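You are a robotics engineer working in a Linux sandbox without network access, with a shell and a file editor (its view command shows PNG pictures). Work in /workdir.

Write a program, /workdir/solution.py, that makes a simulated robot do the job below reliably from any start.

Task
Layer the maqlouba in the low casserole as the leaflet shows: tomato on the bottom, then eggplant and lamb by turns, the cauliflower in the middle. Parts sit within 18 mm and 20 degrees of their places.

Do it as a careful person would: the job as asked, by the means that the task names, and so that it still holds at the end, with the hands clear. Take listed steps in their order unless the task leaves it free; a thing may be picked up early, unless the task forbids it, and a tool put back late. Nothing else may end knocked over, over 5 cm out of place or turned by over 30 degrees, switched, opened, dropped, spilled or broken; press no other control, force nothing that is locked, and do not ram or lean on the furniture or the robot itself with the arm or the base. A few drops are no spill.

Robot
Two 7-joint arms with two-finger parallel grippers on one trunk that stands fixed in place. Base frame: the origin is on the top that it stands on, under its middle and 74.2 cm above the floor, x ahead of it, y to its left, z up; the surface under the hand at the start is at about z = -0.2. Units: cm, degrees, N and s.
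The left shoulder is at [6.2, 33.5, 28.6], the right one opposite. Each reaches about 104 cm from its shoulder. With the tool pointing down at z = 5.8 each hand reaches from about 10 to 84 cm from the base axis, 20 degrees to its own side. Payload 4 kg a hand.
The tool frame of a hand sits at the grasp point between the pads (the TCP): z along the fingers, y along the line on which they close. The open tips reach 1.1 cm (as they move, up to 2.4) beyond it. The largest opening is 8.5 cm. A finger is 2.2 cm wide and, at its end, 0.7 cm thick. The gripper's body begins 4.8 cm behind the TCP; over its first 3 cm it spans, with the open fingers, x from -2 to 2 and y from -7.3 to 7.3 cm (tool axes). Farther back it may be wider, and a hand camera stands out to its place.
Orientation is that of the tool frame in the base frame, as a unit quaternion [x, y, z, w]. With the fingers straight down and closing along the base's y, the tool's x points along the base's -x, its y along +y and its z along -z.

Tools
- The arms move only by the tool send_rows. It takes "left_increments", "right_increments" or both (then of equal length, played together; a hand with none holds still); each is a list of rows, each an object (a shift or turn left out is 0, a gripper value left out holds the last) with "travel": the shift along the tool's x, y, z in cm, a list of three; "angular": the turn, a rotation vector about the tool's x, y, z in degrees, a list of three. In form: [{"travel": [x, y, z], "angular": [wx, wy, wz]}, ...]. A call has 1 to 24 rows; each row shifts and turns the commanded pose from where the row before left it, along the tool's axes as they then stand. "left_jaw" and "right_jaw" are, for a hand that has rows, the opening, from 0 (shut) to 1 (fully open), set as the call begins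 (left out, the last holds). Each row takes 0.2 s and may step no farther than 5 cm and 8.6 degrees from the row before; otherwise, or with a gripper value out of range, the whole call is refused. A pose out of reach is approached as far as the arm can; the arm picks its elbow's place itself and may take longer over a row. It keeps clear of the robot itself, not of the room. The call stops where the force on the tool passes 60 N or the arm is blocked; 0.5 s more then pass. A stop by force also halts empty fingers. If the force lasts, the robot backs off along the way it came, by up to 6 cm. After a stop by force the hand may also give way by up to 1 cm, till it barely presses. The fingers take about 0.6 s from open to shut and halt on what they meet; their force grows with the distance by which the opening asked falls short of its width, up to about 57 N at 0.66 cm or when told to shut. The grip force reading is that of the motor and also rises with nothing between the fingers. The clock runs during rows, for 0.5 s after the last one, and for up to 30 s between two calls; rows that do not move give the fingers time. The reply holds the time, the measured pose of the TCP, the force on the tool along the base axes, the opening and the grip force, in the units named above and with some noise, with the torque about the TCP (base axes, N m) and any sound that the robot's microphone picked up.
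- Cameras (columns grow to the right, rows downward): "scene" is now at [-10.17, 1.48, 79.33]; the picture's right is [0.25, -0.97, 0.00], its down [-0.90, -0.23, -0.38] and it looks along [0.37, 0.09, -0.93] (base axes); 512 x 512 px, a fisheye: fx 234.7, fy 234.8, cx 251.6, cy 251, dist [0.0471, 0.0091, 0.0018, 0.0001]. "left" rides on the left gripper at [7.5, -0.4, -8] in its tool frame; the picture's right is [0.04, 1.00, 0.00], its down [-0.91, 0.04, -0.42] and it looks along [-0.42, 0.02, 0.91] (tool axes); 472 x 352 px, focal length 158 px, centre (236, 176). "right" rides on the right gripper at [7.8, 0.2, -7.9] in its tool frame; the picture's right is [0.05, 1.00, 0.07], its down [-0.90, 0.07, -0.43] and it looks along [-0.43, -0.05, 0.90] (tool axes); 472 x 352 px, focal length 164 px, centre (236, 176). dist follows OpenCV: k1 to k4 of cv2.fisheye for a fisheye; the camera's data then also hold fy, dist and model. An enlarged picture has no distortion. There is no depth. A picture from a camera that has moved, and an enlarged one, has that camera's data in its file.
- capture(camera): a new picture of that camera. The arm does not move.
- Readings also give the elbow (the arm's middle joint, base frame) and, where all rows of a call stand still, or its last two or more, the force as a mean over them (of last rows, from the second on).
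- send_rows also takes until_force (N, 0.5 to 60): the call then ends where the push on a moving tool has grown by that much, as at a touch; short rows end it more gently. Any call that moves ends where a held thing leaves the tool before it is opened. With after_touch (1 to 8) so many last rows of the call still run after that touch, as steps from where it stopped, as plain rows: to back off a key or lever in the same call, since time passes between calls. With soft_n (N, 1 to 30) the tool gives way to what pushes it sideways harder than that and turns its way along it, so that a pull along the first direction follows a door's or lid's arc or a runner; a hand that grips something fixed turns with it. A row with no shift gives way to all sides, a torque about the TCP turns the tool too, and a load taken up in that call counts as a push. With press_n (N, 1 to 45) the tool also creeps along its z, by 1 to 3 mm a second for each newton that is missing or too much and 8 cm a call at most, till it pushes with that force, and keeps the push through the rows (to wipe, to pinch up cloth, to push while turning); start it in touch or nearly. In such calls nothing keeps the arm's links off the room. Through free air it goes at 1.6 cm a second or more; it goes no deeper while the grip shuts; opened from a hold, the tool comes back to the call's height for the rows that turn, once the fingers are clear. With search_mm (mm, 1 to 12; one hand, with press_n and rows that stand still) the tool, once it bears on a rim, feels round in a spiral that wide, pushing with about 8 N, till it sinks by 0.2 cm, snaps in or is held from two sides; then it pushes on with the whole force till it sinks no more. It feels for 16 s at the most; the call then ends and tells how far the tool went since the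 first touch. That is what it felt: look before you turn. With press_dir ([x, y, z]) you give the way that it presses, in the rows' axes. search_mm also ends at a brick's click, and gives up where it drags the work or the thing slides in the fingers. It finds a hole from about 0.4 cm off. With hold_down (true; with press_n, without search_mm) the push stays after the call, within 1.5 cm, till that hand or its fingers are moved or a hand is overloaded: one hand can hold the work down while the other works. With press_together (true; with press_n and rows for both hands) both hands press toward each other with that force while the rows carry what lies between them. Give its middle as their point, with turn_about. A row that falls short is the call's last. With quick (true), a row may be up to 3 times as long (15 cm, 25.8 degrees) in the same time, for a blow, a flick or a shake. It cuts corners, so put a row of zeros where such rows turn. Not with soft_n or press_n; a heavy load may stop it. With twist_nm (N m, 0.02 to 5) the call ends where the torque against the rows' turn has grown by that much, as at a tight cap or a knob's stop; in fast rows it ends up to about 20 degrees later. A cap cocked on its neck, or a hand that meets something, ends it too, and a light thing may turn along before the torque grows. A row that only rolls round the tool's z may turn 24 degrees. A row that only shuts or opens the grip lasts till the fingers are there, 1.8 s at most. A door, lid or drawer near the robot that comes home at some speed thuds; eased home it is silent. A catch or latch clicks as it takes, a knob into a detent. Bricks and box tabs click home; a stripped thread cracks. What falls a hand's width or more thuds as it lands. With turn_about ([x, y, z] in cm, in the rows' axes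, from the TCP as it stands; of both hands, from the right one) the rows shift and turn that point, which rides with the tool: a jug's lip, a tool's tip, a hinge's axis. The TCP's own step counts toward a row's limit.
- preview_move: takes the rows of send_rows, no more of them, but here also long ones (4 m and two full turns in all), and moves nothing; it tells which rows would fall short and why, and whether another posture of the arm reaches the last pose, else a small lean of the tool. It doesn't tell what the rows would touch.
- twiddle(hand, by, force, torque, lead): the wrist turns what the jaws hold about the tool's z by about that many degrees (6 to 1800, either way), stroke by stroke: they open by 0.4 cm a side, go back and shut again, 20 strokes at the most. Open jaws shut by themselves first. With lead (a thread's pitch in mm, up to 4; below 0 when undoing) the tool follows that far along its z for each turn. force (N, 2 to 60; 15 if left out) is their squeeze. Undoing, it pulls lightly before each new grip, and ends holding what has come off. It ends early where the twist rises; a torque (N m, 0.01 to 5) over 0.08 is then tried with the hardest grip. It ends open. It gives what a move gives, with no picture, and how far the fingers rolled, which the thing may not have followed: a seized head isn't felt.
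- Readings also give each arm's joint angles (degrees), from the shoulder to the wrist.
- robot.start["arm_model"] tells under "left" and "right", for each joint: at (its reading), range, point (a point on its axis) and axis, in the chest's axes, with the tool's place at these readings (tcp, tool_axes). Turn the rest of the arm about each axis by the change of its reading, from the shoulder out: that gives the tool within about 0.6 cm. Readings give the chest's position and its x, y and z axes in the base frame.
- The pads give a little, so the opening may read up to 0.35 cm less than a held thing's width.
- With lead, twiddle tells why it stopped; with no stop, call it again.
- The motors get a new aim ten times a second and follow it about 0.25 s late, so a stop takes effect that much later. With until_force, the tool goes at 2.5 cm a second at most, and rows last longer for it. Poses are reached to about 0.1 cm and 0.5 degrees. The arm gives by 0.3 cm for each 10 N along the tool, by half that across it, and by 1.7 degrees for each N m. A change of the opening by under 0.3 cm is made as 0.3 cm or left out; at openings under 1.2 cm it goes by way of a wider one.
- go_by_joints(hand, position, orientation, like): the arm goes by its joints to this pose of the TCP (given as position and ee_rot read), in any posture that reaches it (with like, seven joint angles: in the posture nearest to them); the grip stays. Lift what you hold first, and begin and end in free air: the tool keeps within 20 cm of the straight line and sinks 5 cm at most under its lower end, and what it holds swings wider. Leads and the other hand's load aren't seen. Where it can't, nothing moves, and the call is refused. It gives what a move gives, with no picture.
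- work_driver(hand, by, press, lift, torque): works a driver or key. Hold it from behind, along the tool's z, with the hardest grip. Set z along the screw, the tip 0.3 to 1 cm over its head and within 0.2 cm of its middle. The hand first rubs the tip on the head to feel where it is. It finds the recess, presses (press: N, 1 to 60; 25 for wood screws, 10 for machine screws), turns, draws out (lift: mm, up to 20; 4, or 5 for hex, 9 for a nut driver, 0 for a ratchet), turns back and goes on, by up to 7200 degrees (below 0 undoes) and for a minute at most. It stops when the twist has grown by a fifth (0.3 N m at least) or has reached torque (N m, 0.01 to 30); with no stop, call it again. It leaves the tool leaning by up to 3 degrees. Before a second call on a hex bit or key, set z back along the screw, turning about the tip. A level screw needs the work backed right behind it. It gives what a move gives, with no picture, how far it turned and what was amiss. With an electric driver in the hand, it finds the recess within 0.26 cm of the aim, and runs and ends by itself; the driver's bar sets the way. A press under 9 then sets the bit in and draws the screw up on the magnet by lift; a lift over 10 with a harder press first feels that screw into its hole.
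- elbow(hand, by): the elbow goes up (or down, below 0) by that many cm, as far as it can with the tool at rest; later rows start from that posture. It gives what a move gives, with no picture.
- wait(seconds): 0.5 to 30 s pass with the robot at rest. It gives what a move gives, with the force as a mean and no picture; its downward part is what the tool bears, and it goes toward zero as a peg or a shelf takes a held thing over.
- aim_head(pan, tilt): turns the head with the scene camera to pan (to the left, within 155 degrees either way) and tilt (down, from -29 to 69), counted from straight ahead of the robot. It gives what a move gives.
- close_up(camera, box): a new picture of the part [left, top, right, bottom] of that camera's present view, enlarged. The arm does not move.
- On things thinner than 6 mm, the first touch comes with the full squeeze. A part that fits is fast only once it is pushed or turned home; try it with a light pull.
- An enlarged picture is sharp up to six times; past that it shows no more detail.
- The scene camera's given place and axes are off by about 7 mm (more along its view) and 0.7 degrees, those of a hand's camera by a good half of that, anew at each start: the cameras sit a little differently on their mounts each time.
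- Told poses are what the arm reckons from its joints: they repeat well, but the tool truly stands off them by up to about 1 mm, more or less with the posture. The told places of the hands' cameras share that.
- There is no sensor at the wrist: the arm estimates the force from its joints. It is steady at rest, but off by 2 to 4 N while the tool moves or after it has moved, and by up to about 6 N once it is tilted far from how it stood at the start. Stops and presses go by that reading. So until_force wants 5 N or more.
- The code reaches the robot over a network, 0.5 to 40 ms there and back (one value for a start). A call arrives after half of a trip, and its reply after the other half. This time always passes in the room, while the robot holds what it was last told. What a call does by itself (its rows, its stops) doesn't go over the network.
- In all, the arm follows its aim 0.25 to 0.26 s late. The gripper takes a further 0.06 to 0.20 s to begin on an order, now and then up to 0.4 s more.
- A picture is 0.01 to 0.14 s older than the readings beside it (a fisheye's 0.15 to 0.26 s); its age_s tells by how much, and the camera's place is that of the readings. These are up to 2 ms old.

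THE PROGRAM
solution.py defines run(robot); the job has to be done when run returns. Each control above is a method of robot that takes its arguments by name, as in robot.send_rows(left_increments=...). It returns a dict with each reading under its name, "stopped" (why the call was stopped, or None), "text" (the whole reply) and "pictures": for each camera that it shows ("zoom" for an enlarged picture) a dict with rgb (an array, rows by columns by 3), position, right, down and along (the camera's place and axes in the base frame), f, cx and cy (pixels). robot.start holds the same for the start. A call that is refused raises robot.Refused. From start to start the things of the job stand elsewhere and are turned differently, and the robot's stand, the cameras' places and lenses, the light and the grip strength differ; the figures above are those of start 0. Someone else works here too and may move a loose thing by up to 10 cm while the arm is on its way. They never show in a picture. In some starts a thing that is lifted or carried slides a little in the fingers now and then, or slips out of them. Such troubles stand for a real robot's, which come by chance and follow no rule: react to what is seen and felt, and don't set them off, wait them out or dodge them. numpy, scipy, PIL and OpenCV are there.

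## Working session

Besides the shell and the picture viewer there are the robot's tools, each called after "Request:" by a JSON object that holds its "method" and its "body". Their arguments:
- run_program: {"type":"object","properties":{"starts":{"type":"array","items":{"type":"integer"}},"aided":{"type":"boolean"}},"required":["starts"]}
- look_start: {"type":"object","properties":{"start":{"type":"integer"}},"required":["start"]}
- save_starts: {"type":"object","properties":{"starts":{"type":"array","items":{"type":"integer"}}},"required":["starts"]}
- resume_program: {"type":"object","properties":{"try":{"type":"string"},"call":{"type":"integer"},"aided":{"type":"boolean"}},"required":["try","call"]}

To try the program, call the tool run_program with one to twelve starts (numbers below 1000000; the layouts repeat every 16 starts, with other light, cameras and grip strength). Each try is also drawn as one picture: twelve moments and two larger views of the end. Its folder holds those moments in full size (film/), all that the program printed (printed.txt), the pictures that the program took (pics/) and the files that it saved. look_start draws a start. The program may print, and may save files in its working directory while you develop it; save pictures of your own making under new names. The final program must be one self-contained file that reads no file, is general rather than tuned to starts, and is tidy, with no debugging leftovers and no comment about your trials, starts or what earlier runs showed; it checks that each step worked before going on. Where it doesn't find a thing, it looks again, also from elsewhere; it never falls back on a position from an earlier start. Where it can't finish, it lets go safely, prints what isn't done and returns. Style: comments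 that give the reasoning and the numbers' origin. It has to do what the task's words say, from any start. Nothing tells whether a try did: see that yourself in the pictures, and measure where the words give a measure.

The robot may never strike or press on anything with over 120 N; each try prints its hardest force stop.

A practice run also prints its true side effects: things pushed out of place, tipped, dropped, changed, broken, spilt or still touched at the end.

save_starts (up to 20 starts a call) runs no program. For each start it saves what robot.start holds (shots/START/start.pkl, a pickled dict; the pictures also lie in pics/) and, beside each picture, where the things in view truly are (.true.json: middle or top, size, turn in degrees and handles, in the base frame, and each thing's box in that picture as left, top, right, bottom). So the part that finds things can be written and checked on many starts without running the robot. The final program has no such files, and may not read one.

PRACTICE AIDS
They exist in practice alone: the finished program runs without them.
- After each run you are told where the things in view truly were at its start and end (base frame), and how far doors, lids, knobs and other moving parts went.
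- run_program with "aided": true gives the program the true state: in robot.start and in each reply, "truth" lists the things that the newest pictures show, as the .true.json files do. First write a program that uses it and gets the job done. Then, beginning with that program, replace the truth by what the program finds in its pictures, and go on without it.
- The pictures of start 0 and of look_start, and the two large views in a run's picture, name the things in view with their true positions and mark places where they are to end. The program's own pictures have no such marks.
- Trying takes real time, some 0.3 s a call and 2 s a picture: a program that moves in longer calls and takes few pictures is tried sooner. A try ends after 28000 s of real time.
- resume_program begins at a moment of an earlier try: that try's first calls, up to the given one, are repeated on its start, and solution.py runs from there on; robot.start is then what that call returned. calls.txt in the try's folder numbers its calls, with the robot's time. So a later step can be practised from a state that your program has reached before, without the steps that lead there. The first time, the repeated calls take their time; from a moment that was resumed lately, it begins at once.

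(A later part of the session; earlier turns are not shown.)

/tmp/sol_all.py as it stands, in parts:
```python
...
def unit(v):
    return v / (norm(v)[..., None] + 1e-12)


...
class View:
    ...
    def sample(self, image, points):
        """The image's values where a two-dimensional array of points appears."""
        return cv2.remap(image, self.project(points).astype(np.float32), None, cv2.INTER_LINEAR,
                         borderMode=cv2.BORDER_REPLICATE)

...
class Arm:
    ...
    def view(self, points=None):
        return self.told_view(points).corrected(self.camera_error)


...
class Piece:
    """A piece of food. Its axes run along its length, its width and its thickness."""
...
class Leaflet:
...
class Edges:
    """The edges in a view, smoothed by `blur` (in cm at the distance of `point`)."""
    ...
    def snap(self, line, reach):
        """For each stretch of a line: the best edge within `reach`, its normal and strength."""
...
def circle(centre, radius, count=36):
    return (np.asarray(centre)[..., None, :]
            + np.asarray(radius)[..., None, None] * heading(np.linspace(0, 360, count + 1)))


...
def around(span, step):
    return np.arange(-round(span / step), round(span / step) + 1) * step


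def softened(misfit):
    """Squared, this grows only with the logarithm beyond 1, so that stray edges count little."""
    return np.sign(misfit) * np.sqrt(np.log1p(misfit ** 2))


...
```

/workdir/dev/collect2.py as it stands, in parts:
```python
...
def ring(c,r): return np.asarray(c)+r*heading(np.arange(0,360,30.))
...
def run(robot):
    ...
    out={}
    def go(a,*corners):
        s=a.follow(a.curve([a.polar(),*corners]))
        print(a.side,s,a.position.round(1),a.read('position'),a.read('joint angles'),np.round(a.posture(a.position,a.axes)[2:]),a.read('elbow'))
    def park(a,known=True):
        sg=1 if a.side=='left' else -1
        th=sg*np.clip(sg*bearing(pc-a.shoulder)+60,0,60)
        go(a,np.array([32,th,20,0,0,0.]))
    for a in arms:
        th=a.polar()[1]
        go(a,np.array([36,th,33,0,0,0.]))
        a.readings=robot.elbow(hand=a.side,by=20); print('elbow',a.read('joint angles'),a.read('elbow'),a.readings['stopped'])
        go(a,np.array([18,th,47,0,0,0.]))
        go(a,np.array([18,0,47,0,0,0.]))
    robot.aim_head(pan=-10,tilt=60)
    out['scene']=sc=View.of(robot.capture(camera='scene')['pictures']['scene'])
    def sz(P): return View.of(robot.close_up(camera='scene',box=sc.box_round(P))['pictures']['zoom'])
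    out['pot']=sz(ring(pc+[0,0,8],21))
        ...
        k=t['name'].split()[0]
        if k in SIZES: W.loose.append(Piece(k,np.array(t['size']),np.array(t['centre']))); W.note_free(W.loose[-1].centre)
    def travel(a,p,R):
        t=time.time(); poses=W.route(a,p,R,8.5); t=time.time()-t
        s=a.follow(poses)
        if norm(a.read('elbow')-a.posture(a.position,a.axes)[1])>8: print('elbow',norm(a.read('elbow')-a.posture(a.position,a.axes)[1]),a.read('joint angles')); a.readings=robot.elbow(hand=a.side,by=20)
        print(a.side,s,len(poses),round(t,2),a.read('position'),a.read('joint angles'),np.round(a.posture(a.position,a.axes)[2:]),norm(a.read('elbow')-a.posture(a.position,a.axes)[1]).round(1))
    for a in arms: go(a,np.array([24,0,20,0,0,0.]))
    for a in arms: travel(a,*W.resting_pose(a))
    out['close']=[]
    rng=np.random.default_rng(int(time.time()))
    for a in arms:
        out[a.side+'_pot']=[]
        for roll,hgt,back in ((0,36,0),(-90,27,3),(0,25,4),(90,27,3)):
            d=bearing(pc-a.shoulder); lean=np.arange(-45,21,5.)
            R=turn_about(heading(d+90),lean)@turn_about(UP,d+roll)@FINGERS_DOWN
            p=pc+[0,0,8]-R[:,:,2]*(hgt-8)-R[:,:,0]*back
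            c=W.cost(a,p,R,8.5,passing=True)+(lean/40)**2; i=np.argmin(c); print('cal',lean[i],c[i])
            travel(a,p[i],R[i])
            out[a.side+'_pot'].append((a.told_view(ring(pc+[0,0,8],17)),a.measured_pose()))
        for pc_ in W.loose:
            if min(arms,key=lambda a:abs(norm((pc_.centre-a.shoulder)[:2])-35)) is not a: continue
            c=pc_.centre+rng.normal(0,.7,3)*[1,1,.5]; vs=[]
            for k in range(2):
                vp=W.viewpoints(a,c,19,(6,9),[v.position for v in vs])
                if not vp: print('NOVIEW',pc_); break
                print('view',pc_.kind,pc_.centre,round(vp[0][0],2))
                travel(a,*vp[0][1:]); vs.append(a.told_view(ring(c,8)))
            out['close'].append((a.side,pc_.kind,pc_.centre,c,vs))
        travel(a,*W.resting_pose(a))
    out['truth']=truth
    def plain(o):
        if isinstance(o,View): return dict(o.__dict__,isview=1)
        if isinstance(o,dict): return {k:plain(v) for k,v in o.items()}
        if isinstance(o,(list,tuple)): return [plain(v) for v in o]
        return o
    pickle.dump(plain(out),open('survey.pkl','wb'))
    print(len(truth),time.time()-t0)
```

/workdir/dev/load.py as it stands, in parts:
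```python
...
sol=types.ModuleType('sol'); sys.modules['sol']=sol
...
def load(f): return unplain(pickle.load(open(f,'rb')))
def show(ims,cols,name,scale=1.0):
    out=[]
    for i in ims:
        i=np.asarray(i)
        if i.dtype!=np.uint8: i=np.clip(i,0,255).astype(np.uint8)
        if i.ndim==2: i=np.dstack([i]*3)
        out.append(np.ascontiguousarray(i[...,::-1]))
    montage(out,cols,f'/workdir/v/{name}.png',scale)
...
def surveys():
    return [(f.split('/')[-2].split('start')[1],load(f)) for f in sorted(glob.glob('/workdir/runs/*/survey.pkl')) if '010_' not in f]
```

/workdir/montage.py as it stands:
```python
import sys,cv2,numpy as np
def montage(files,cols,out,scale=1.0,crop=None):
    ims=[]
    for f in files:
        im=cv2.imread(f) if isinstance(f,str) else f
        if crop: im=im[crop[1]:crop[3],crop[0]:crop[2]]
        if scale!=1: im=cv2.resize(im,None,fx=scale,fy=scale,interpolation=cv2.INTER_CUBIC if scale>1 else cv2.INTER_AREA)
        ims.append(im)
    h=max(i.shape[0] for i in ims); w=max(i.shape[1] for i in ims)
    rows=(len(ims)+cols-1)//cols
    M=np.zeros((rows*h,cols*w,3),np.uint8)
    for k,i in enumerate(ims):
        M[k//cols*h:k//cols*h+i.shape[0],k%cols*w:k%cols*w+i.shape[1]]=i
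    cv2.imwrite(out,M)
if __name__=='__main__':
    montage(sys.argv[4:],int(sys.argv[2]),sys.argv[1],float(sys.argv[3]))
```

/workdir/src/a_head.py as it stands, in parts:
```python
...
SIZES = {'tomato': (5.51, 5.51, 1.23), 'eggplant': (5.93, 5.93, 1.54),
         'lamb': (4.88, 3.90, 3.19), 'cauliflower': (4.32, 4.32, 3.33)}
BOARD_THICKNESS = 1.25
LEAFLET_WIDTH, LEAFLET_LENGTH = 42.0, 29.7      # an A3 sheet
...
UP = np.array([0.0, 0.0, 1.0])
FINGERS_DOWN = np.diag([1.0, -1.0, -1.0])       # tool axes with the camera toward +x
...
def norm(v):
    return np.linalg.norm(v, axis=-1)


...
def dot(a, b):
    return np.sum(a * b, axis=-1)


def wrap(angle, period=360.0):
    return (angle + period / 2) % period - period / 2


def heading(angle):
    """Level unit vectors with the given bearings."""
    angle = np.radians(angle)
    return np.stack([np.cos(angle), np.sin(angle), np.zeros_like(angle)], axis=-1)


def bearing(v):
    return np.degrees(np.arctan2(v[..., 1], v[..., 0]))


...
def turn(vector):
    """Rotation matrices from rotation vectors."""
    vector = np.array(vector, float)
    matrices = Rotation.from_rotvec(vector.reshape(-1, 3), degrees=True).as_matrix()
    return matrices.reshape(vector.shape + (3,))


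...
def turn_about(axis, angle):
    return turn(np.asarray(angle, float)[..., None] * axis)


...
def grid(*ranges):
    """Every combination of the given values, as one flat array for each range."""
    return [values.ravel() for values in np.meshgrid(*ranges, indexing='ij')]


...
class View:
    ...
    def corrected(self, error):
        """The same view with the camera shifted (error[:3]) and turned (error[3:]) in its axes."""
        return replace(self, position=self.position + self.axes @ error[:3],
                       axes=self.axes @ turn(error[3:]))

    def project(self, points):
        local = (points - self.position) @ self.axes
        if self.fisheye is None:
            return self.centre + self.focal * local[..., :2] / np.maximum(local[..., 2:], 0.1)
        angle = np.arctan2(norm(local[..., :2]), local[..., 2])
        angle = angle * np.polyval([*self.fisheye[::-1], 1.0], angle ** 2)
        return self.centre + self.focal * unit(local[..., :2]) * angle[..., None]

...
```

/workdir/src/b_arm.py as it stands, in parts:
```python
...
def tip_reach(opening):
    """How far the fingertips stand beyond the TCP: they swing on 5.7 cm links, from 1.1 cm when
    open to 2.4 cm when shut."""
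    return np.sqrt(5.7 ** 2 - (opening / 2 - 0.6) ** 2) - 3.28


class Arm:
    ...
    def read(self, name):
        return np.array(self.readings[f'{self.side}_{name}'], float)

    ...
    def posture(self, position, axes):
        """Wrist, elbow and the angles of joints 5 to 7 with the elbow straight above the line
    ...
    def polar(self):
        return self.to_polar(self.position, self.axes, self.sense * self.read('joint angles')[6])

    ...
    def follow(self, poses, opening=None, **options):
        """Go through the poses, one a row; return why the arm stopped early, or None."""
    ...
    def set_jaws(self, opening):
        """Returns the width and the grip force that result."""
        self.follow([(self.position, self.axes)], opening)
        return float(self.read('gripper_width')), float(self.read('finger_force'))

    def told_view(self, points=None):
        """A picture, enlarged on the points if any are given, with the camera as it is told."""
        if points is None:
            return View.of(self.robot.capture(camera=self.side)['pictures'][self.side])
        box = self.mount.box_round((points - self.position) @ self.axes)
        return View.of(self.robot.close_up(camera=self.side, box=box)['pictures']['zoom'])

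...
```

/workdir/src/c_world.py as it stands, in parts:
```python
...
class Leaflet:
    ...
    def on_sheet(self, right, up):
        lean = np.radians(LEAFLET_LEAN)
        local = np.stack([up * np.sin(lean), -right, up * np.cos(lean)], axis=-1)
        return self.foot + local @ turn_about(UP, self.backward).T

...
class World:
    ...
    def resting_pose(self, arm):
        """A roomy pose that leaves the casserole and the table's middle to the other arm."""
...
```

View /workdir/v/ov.png

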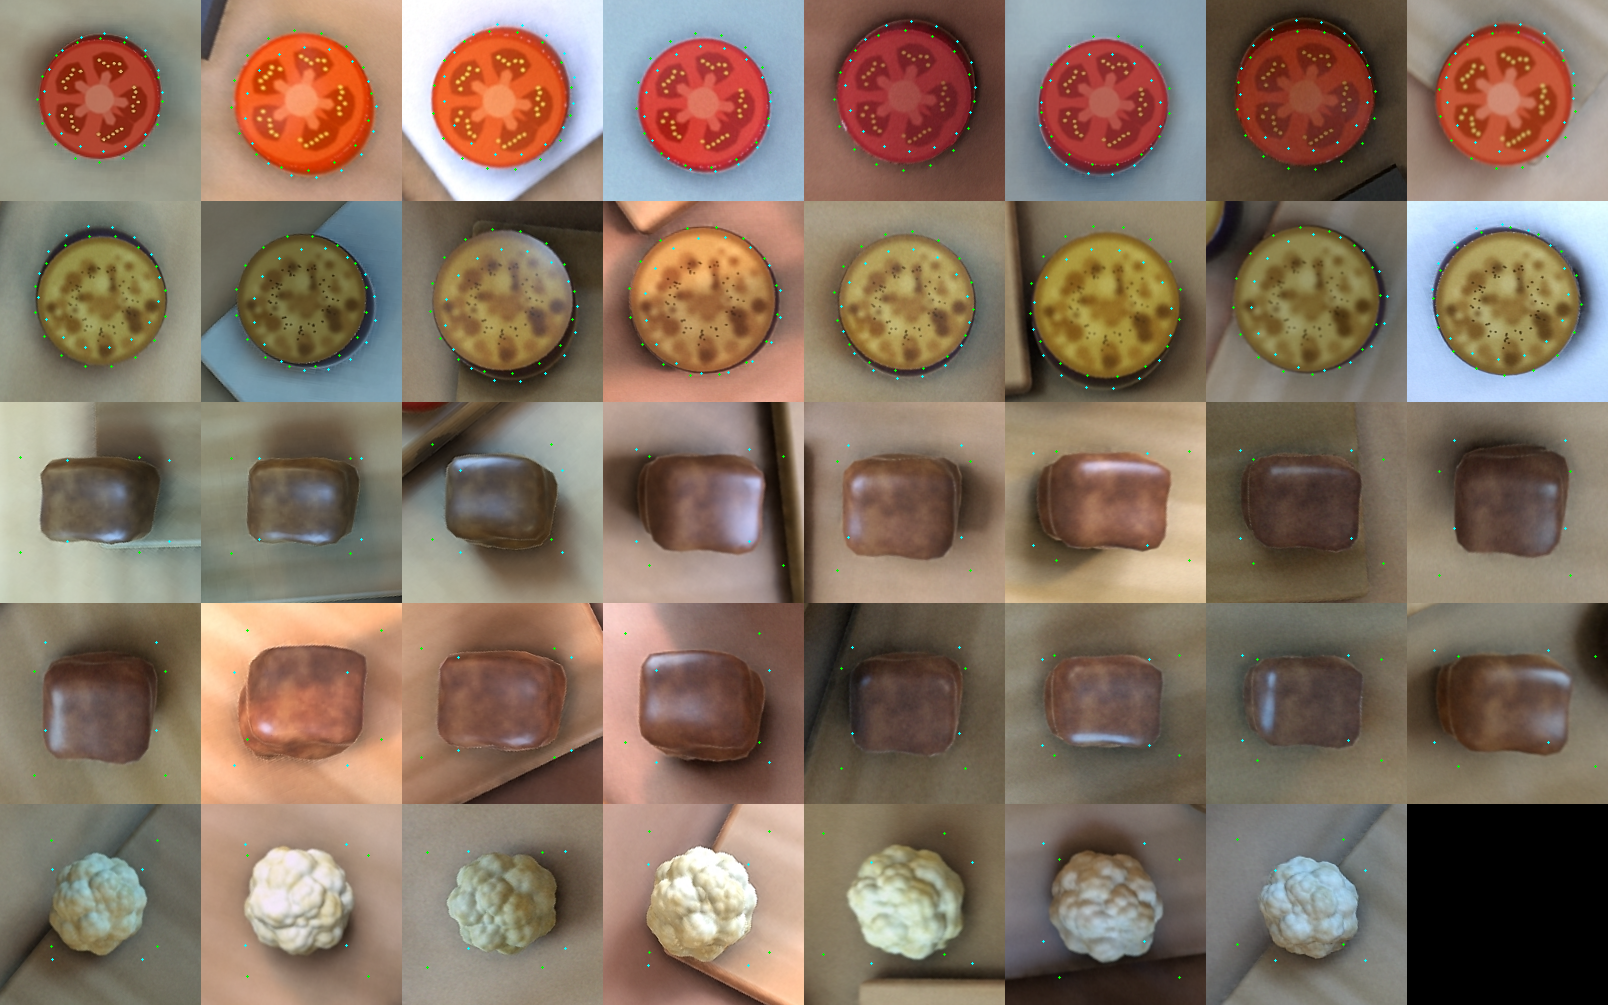

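```bash
cd /workdir && cat > src/e_pieces.py <<'E'
def surface(kind):
    """Points on a piece's surface, in shares of its size."""
    if kind in SLICES:      # the skin bulges a little beyond the cut faces
        return np.vstack([circle(height * UP, radius, 48)
                          for height, radius in ((-0.5, 0.485), (0, 0.5), (0.5, 0.485))])
    around_axis, upward = grid(np.arange(0, 360, 10), np.radians(np.arange(-85, 90, 10)))
    points = heading(around_axis) * np.cos(upward)[:, None] + UP * np.sin(upward)[:, None]
    if kind == 'lamb':      # a box with rounded edges
        return LS * points / np.sum(np.abs(points) ** LP, axis=1, keepdims=True) ** (1 / LP)
    return np.maximum(points * [FS, FS, FZ] - (FZ - FT) * UP, -0.5)     # a ball, cut flat below

LS=.48;LP=5;FS=.47;FZ=.58;FT=.48

def outlines(piece, view):
    """The lines along which a piece shows edges: its silhouette and a slice's upper rim."""
    points = surface(piece.kind) * piece.size @ piece.axes.T
    pixels = view.project(piece.centre + points).astype(np.float32)
    hull = cv2.convexHull(pixels, returnPoints=False).ravel()
    hull = np.append(hull, hull[0])
    along = np.cumsum([0, *norm(np.diff(pixels[hull], axis=0))])
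    lines = [np.column_stack([np.interp(np.linspace(0, along[-1], 37), along, column)
                              for column in points[hull].T])]
    if piece.kind in SLICES:
        side = np.sign(piece.axes[:, 2] @ (view.position - piece.centre))
        lines.append(circle(side * UP / 2, 0.485) * piece.size @ piece.axes.T)
    return np.array(lines)


def ways_to_lie(kind):
    """Axes from which to start a fit, each with a small handicap if it is the rarer way."""
    if kind == 'lamb':
        return [(turn_about(UP, angle) @ turn(tip), 0.02 * any(tip))
                for tip in ((0, 0, 0), (90, 0, 0), (0, 90, 0)) for angle in range(0, 180, 15)]
    leaning = [(turn_about(heading(angle), 20), 0.02) for angle in np.arange(0.0, 360, 45)]
    return [(np.eye(3), 0.0)] + leaning * (kind in SLICES)


def support_of(piece, sights, shifts=np.zeros(3)):
    centres = (piece.centre + shifts)[..., None, None, :]
    return np.mean([edges.support(centres + outlines(piece, edges.view)).mean(axis=-1)
                    for edges in sights], axis=0)


def refine(piece, sights, doubt=(2.0, 15.0)):
    """Pull a piece's outlines onto the nearest edges. `doubt` is how far it may shift and turn."""
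    doubt = np.repeat(doubt if piece.kind != 'cauliflower' else (doubt[0], 0.01), 3)
    moved = np.zeros(6)
    for reach in (0.5, 0.35, 0.25, 0.15):
        marks = [(edges, line, *edges.snap(piece.centre + line, reach))
                 for edges in sights for line in outlines(piece, edges.view)]

        def misfit(change):
            axes = turn(change[3:])
            parts = [(moved + change) / doubt]
            for edges, line, found, normals, strength in marks:
                pixels = edges.project(piece.centre + change[:3] + line @ axes.T)[0]
                gaps = dot(pixels - found, normals) / edges.pixels_per_cm
                parts.append(softened(gaps / (0.5 * reach)) * strength)
            return np.concatenate(parts)

        change = least_squares(misfit, np.zeros(6), x_scale=doubt, max_nfev=6).x
        moved += change
        piece = replace(piece, centre=piece.centre + change[:3], axes=turn(change[3:]) @ piece.axes)
    return replace(piece, score=float(support_of(piece, sights)))


def fit_piece(guess, rough, sharp):
    """The pose of a piece near a guess, from blurred and sharp edges in two or more views."""
    shifts = np.column_stack(grid(around(1.2, 0.3), around(1.2, 0.3), around(1.8, 0.6)))
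    starts = []
    for axes, handicap in ways_to_lie(guess.kind):
        support = support_of(replace(guess, axes=axes), rough, shifts)
        starts.append((support.max() - handicap, handicap,
                       replace(guess, axes=axes, centre=guess.centre + shifts[np.argmax(support)])))
    starts.sort(key=lambda start: -start[0])
    fits = [(refine(piece, sharp), handicap) for _, handicap, piece in starts[:4]]
    return max(fits, key=lambda fit: fit[0].score - fit[1])[0]


E
sed -i "s/^BOARD_THICKNESS/SLICES = ('tomato', 'eggplant')\nBOARD_THICKNESS/" src/a_head.py
cat > dev/t_fit.py <<'E'
import sys,time; sys.path.insert(0,'dev')
from load import *
cal=pickle.load(open('dev/cal.pkl','rb'))
rng=np.random.default_rng(0)
cases=[]
for n,D in surveys():
    for side,kind,c,aim,views in D.get('close',[]):
        if len(views)<2: continue
        t=min(D['truth'],key=lambda t:norm(np.array(t['centre'])-c))
        cases.append((n,kind,c,t,[v.corrected(cal[n,side]) for v in views],cal[n]['pot'][1],c+rng.normal(0,.4,3)))
def draw(p,v):
    im=v.rgb.copy()
    for l in outlines(p,v):
        for q in v.project(p.centre+l): cv2.circle(im,tuple(int(round(a)) for a in q),1,(0,255,0),-1)
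    return cv2.getRectSubPix(im,(190,190),tuple(v.project(p.centre)))
def ev(kinds,verbose=True,rb=.15,sb=.05):
    R={k:[] for k in kinds}; bad=[]
    t0=time.time()
    for n,kind,c,t,vs,s,g in cases:
        if kind not in kinds: continue
        p=fit_piece(Piece(kind,np.array(SIZES[kind])*s,g),[Edges(v,c,rb) for v in vs],[Edges(v,c,sb) for v in vs])
        dy=wrap(bearing(p.axes[:,0])-t['yaw'],180) if kind=='lamb' else 0
        e=[*(p.centre-c),p.tilt-t['tilt'],dy,p.score]; R[kind].append(e)
        if norm(p.centre-c)>.45 or abs(e[3])>8 or abs(dy)>9:
            bad+=[draw(p,v) for v in vs]
            if verbose: print(n,kind,c,t['tilt'],np.array(e))
    for k,e in R.items():
        e=np.array(e); print(k,len(e),'med',np.median(e,0),'mad',np.median(abs(e-np.median(e,0)),0)*1.48,'min',e[:,5].min().round(2),'bad',len(bad)//2)
    if verbose: print(time.time()-t0); bad and show(bad[:32],8,'bad')
if __name__=='__main__': ev(sys.argv[1:] or list(SIZES))
E
python3 dev/t_fit.py
```

```text
10 lamb [ 23.  -19.5   2.5] 0 [-0.09 -0.   -0.15 16.86  0.34  0.36]
10 lamb [ 26.8 -12.7   2.5] 0 [  0.1    0.07  -0.24  92.37 -16.25   0.42]
10 lamb [16.2  3.2  1.2] 0 [ 0.08 -0.1  -0.51  6.8  -2.16  0.44]
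9 lamb [29.9 17.1  0.8] 0 [-0.09  0.14 -0.75 10.58  0.2   0.42]
9 tomato [ 16.5 -39.7   0.9] 0 [-0.08 -0.1  -0.06 11.31  0.    0.73]
9 lamb [14.7 17.4  0.8] 0 [  0.02  -0.47  -0.25  91.94 -42.62   0.41]
9 lamb [27.2 -0.1  1.9] 0 [ 0.11 -0.15 -0.31 18.66 -4.44  0.46]
17 lamb [28.4  4.6  2.2] 0 [ 0.13 -0.08 -0.45  6.55 -1.24  0.39]
17 tomato [ 15.1 -48.6   0. ] 0 [-0.11 -0.01 -0.07  9.99  0.    0.66]
17 lamb [17.5 -9.7  1. ] 0 [ 0.14 -0.01 -0.34 10.39 -2.96  0.48]
20 lamb [36.3  2.8  2.2] 0 [-0.23  0.15 -0.16 90.04 -2.75  0.44]
20 lamb [9.8 8.1 0.9] 0 [ 0.09 -0.06 -0.64  6.22 -1.78  0.46]
29 lamb [35.9  1.7  1.9] 0 [-0.01 -0.05 -0.51  5.94 -5.99  0.36]
29 lamb [26.6  4.6  1.9] 0 [-0.04  0.05 -0.56  7.79 -2.57  0.48]
29 lamb [11.3 -5.6  0.7] 0 [ 0.03 -0.   -0.82  3.72 -0.94  0.48]
29 cauliflower [48.4 14.   1.1] 21 [ -0.12  -0.1    0.25 -21.     0.     0.27]
30 lamb [19.7 39.9  1.4] 0 [ 0.04  0.05 -0.64 12.05  0.53  0.46]
30 lamb [37.3 44.8  1.4] 0 [ 0.2  -0.03 -0.53  5.76 -2.52  0.46]
53 lamb [14.5  6.8  1.2] 0 [-0.14  0.23 -0.62 85.23 -3.84  0.42]
58 lamb [ 23.  -19.5   2.5] 0 [-0.05 -0.01 -0.37  9.17 -3.9   0.45]
58 lamb [ 26.8 -12.7   2.5] 0 [-0.06 -0.02 -0.5   8.39 -1.03  0.43]
58 lamb [16.2  3.2  1.2] 0 [-0.01 -0.12 -0.52  7.71 -2.21  0.43]
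tomato 54 med [ 0.01 -0.02 -0.    5.14  0.    0.71] mad [0.09 0.06 0.06 1.78 0.   0.05] min 0.57 bad 22
eggplant 24 med [ 0.03 -0.01 -0.05  0.84  0.    0.71] mad [0.06 0.04 0.06 0.52 0.   0.05] min 0.58 bad 22
lamb 24 med [ 0.02 -0.01 -0.43  7.75 -2.18  0.44] mad [0.1  0.1  0.17 3.83 1.55 0.04] min 0.36 bad 22
cauliflower 8 med [ 0.   -0.07  0.2   0.    0.    0.27] mad [0.13 0.03 0.07 0.   0.   0.02] min 0.25 bad 22
35.772279262542725
```

```bash
cd /workdir && cat > dev/t_shape.py <<'E'
import sys,time; sys.path.insert(0,'dev')
from load import *
from t_fit import *
a,u=grid(np.arange(0,360,30),np.radians(np.arange(-90,91,30)))
ball=heading(a)*np.cos(u)[:,None]+UP*np.sin(u)[:,None]
S=np.array(SIZES['lamb'])
def cloud(q): return (q[:24].reshape(8,1,3)+q[24:].reshape(-1,1,1)*ball).reshape(-1,3)
sg=np.column_stack(grid((-1,1),(-1,1),(-1,1)))
q=np.r_[(sg*(S*.47-.7)).ravel(),.7]
L=[(c,turn_about(UP,t['yaw']),vs,s,[Edges(v,c,.05) for v in vs]) for n,kind,c,t,vs,s,g in cases if kind=='lamb' and t['tilt']<5]
off=np.zeros((len(L),2,2))
for it,reach in enumerate((.6,.5,.4,.4,.3,.3,.2,.2,.2,.15,.15)):
    M=[]
    for i,(c,R,vs,s,E) in enumerate(L):
        for j,e in enumerate(E):
            P=cloud(q)*s@R.T; cc=c+[*off[i,j],0]; px=e.view.project(cc+P).astype(np.float32)
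            h=cv2.convexHull(px,returnPoints=False).ravel(); h=np.append(h,h[0]); al=np.cumsum([0,*norm(np.diff(px[h],axis=0))])
            W=np.column_stack([np.interp(np.linspace(0,al[-1],49),al,col) for col in np.eye(len(h))])
            M.append((i,j,e,h,W,*e.snap(cc+W@P[h],reach)))
    def res(x):
        qq=x[:25]; o=x[25:].reshape(-1,2,2); C=cloud(qq); r=[o.ravel()/.1]
        for i,j,e,h,W,f,nn,w in M:
            c,R,vs,s,E=L[i]
            p=e.project(c+[*o[i,j],0]+W@C[h]*s@R.T)[0]
            r.append(softened(dot(p-f,nn)/e.pixels_per_cm/(.5*reach))*w)
        return np.concatenate(r)
    r=least_squares(res,np.r_[q,off.ravel()],max_nfev=4); q=r.x[:25]; off=r.x[25:].reshape(-1,2,2)
    print(reach,r.cost,np.mean([m[-1].mean() for m in M]))
print(q[:24].reshape(8,3),q[24]); np.save('dev/lamb.npy',q)
sol.surface=lambda k: cloud(q)/S
show([draw(Piece('lamb',S*s,c+[*off[i,j],0],R),v) for i,(c,R,vs,s,E) in enumerate(L) for j,v in enumerate(vs)][:32],8,'bad')
E
python3 dev/t_shape.py
```

```text
0.6 84.69651789820199 0.7337721280503334
0.5 86.27969652356535 0.7642798454566752
0.4 97.68110901352095 0.7688284830643802
0.4 92.09306874249951 0.7691245417081702
0.3 123.19118582997422 0.7707429476638351
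0.3 121.24638384342691 0.7695675247255899
0.2 188.7120373653715 0.7676307257883425
0.2 184.60027692581346 0.7656009833103071
0.2 182.7371871133958 0.7656607798915644
0.15 240.2178452636503 0.7602985447019652
0.15 236.9187255459483 0.759551402299234
[[-1.4  -0.69 -1.03]
 [-1.36 -0.8   0.31]
 [-1.4   0.67 -1.35]
 [-1.29  0.99  0.34]
 [ 1.13 -0.97 -0.65]
 [ 1.12 -0.92  0.39]
 [ 1.47  0.89 -0.54]
 [ 1.2   0.92  0.43]] 0.951266063221693
```

View /workdir/v/bad.png

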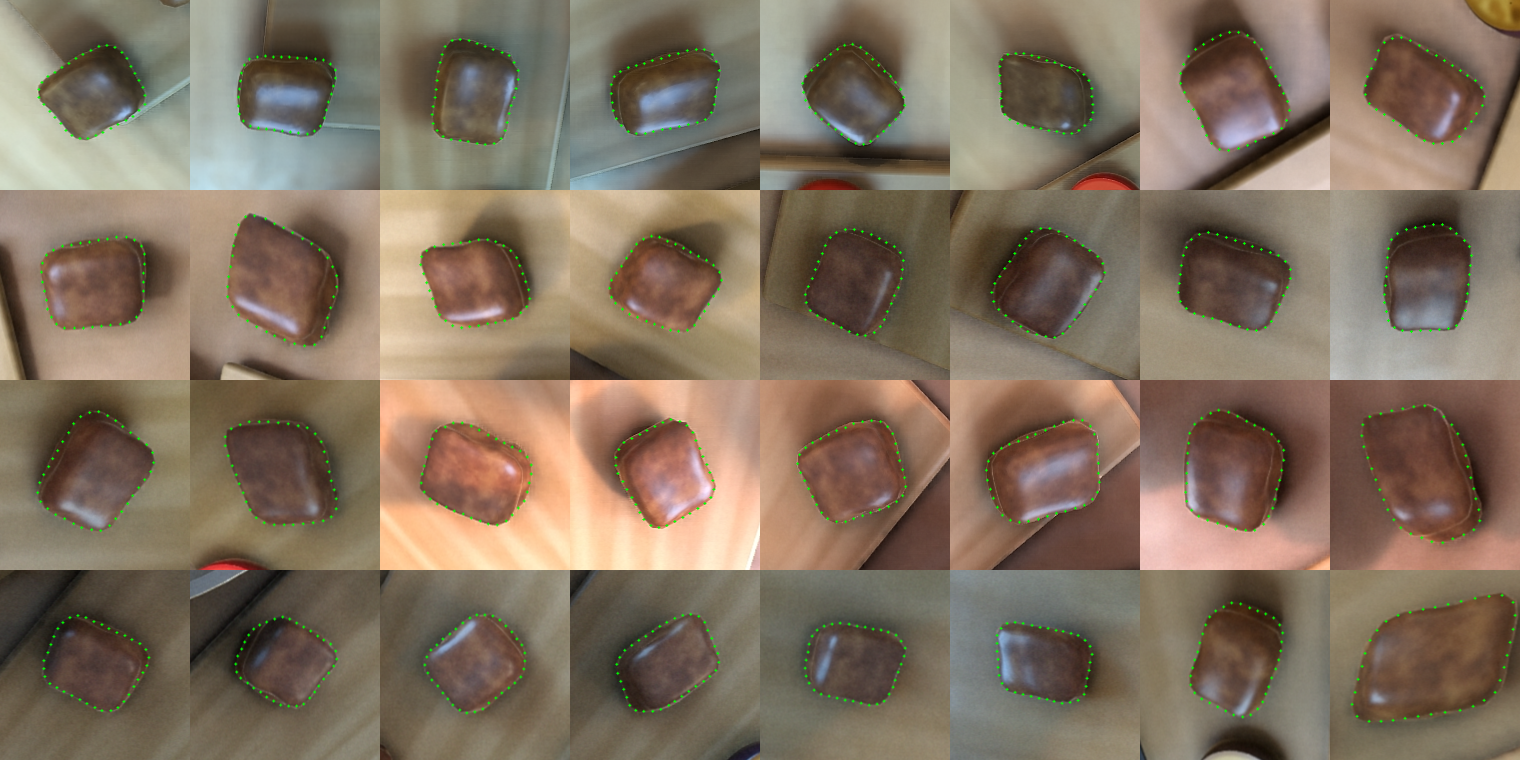

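```bash
cd /workdir && python3 - <<'E'
import sys,time; sys.path.insert(0,'dev')
from load import *
from t_fit import *
ims=[]
for n,kind,c,t,vs,s,g in cases:
    if kind in('lamb','cauliflower') and t['tilt']>5:
        print(t)
        for v in vs: ims.append(cv2.resize(cv2.getRectSubPix(v.rgb,(190,190),tuple(v.project(c))),None,fx=2,fy=2,interpolation=cv2.INTER_CUBIC))
show(ims,4,'bad')
import json,glob
for d in sorted(glob.glob('shots/*')):
    seen={}
    for f in glob.glob(d+'/pics/*.true.json'):
        J=json.load(open(f)); J=J if isinstance(J,list) else J.get('things',J)
        for t in J:
            if t.get('tilt',0)>5: seen[tuple(t['centre'])]=(t['name'][:4],t['tilt'])
    print(d,list(seen.values()),end='; ')
E
```

```text
{'name': 'cauliflower floret', 'centre': [48.4, 14.0, 1.1], 'size': [4.1, 4.1, 3.1], 'yaw': -127.0, 'tilt': 21, 'foot_top_z': [-1.4, 3.6]}
{'name': 'lamb chunk', 'centre': [51.8, 31.8, 1.4], 'size': [4.9, 3.9, 3.2], 'yaw': -30.0, 'tilt': 80, 'foot_top_z': [-0.9, 3.7]}
shots/0 [('eggp', 25)]; shots/1 []; shots/10 [('toma', 22)]; shots/1005 []; shots/11 []; shots/12 [('toma', 21)]; shots/13 [('toma', 29)]; shots/14 []; shots/15 []; shots/16 [('eggp', 25)]; shots/2 [('eggp', 16), ('eggp', 14)]; shots/21 [('toma', 17), ('lamb', 80)]; shots/26 [('toma', 22)]; shots/3 []; shots/32 [('eggp', 25)]; shots/37 [('toma', 17), ('lamb', 80)]; shots/4 [('toma', 15)]; shots/42 [('toma', 22)]; shots/5 [('toma', 17), ('lamb', 80)]; shots/500010 [('toma', 22)]; shots/6 []; shots/7 [('toma', 18)]; shots/8 []; shots/9 [('eggp', 11), ('eggp', 17), ('eggp', 16)]; 
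```

View /workdir/v/bad.png

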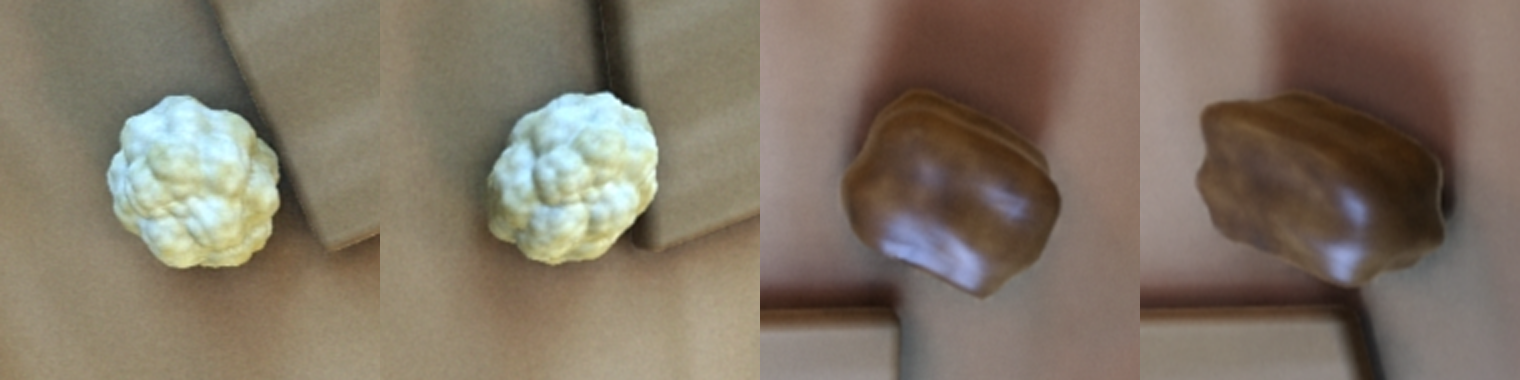

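```bash
cd /workdir && python3 - <<'E'
s=open('dev/collect2.py').read()
s=s.replace("    for a in arms:\n        out[a.side+'_pot']=[]","    out['above']=sz(L.on_sheet(*grid((10,21.),(1,14.))))\n    for a in arms[:1]:\n        out[a.side+'_pot']=[]")
a=s.index("        for pc_ in W.loose:"); b=s.index("        travel(a,*W.resting_pose(a))\n    out['truth']")
s=s[:a]+'''        out['above2']=a.told_view(L.on_sheet(*grid((10,21.),(1,14.))))
        R=turn_about(UP,bearing(pc-a.shoulder))@FINGERS_DOWN
        travel(a,pc+[0,0,14],R); a.set_jaws(2.0)
        a.follow(a.line(pc+[0,0,W.pot.table+tip_reach(2.)+1.5]))
        print('touch',a.follow(a.line(a.position-3*UP,step=.15),until_force=6),a.read('position'),a.read('wrist_force'),tip_reach(a.read('gripper_width')),W.pot.table,pot)
        a.follow(a.line(pc+[0,0,16])); a.set_jaws(8.5)
        for pc_ in W.loose:
            if pc_.kind not in('lamb',) or pc_.centre[0]<20: continue
            vs=[]; c=pc_.centre
            for el,azs in ((25,range(0,360,30)),(50,range(15,360,45)),(88,(0,))):
              for az in azs:
                cam=c+19*(heading(float(az))*np.cos(np.radians(el))+UP*np.sin(np.radians(el)))
                roll,ld,lean=grid(np.arange(0,360,20.),np.arange(0,360,30.),(0,15,30,45,60.))
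                R=turn_about(heading(ld),lean)@turn_about(UP,roll)@FINGERS_DOWN
                p=cam-R@a.mount.position; sg=np.einsum('i,nij->nj',c-cam,R)
                tf=np.degrees(np.arctan2(-sg[:,0],sg[:,2])); sw=np.degrees(np.arctan2(abs(sg[:,1]),sg[:,2]))
                k=(tf<24)&(tf>-10)&(sw<42); R,p,lean=R[k],p[k],lean[k]
                if not len(p): continue
                cost=W.cost(a,p,R,8.5,passing=True)+(lean/80)**2+np.abs(a.posture(p,R)[4]-a.polar()[5])/300; i=cost.argmin()
                print(el,az,cost[i])
                if cost[i]>2: continue
                travel(a,p[i],R[i]); robot.wait(seconds=.5); vs.append(a.told_view(ring(c,4.5)))
            out['close'].append((a.side,pc_.kind,pc_.centre,c,vs))
'''+s[b:]
s=s.replace('survey.pkl','orbit.pkl')
open('dev/collect3.py','w').write(s)
E
cat src/a_head.py src/b_arm.py src/c_world.py dev/collect3.py > solution.py
```

```text
(no output)
```

Request:
{"method": "run_program", "body": {"starts": [5], "aided": true}}

```text
start 5: the program ran to its end; ended at 182 s after 121 calls; force stops 0; side effects: none; picture: runs/014_start5/film.png
truly, at the start (base frame, cm): low casserole middle [34.6, -5.0, 3.8], turned -94.0 degrees; tomato slice middle [26.2, 28.6, 1.4], turned -148.0 degrees; tomato slice middle [20.1, -34.7, 1.4], turned -147.0 degrees; tomato slice middle [11.3, -23.0, 0.2], turned 35.0 degrees; tomato slice middle [27.0, -37.6, 1.4], turned -76.0 degrees; tomato slice middle [45.8, -34.3, 1.0], turned 119.0 degrees; tomato slice middle [27.8, -46.6, 1.4], turned 21.0 degrees; eggplant slice middle [36.6, 26.6, 1.5], turned -72.0 degrees; lamb chunk middle [44.4, 17.9, 2.4], turned 58.0 degrees; eggplant slice middle [34.5, -26.4, 1.6], turned 92.0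 degrees; lamb chunk middle [14.5, 6.8, 1.2], turned 15.0 degrees; eggplant slice middle [38.5, 34.3, 0.4], turned 118.0 degrees; lamb chunk middle [51.5, 31.5, 1.4], turned -34.0 degrees; cauliflower floret middle [37.8, 13.4, 2.4], turned -13.0 degrees; leaflet middle [61.3, -8.3, 12.9], turned -96.0 degrees; small serving board middle [36.1, 20.2, 0.2], turned -95.0 degrees
truly, at the end (base frame, cm): low casserole middle [34.6, -5.0, 3.8], turned -94.0 degrees; tomato slice middle [26.2, 28.6, 1.4], turned -148.0 degrees; tomato slice middle [20.1, -34.7, 1.4], turned -147.0 degrees; tomato slice middle [11.3, -23.0, 0.2], turned 35.0 degrees; tomato slice middle [13.8, -49.9, 0.2], turned 90.0 degrees; tomato slice middle [27.0, -37.6, 1.4], turned -76.0 degrees; tomato slice middle [45.8, -34.3, 1.0], turned 119.0 degrees; tomato slice middle [27.8, -46.6, 1.4], turned 21.0 degrees; eggplant slice middle [36.6, 26.6, 1.5], turned -72.0 degrees; lamb chunk middle [44.4, 17.9, 2.4], turned 58.0 degrees; eggplant slice middle [34.5, -26.4, 1.6], turned 92.0 degrees; lamb chunk middle [14.5, 6.8, 1.2], turned 15.0 degrees; eggplant slice middle [38.5, 34.3, 0.4], turned 118.0 degrees; lamb chunk middle [51.5, 31.5, 1.4], turned -34.0 degrees; cauliflower floret middle [37.8, 13.4, 2.4], turned -13.0 degrees; white cutting board middle [29.8, -33.4, 0.2], turned -97.0 degrees
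```

```bash
cd /workdir && grep -h "touch\|stopp\|short" runs/014_start5/log.txt | cut -c1-500; python3 - <<'E'
import sys,time; sys.path.insert(0,'dev')
from load import *
D=load('runs/014_start5/orbit.pkl')
ims=[]
for side,kind,c,aim,vs in D['close']:
    print(c,len(vs))
    for v in vs:
        d=unit(c-v.position); r=unit(np.cross(d,UP)); u=np.cross(d,r); x,y=np.meshgrid(around(3.6,.04),around(3.6,.04))
        ims.append(v.sample(v.rgb,c+x[...,None]*r+y[...,None]*u))
show(ims,9,'bad')
L=Leaflet(np.array([61.3,-8.3,-.4])-9.65*heading(-6.),-6.)
up,right=np.meshgrid(np.arange(14,0,-.02),np.arange(9,22,.02),indexing='ij')
show([v.sample(v.rgb,L.on_sheet(right,up)) for v in (D['above'],D['above2'])],2,'above')
E
```

```text
touch stopped in row 9 (left hand): the force on the tool changed by as much as was asked; the commanded pose now lies on the row's line, as far along as the tool got [34.49 -5.    2.44] [1.3 1.4 1.5] 2.4062971255466423 -0.33000000000000007 {'name': 'low casserole', 'centre': [34.6, -5.0, 3.8], 'size': [24.7, 31.9, 8.5], 'yaw': -94.0, 'tilt': 0, 'foot_top_z': [-0.4, 8.1]}
[44.4 17.9  2.4] 13
[51.5 31.5  1.4] 10
```

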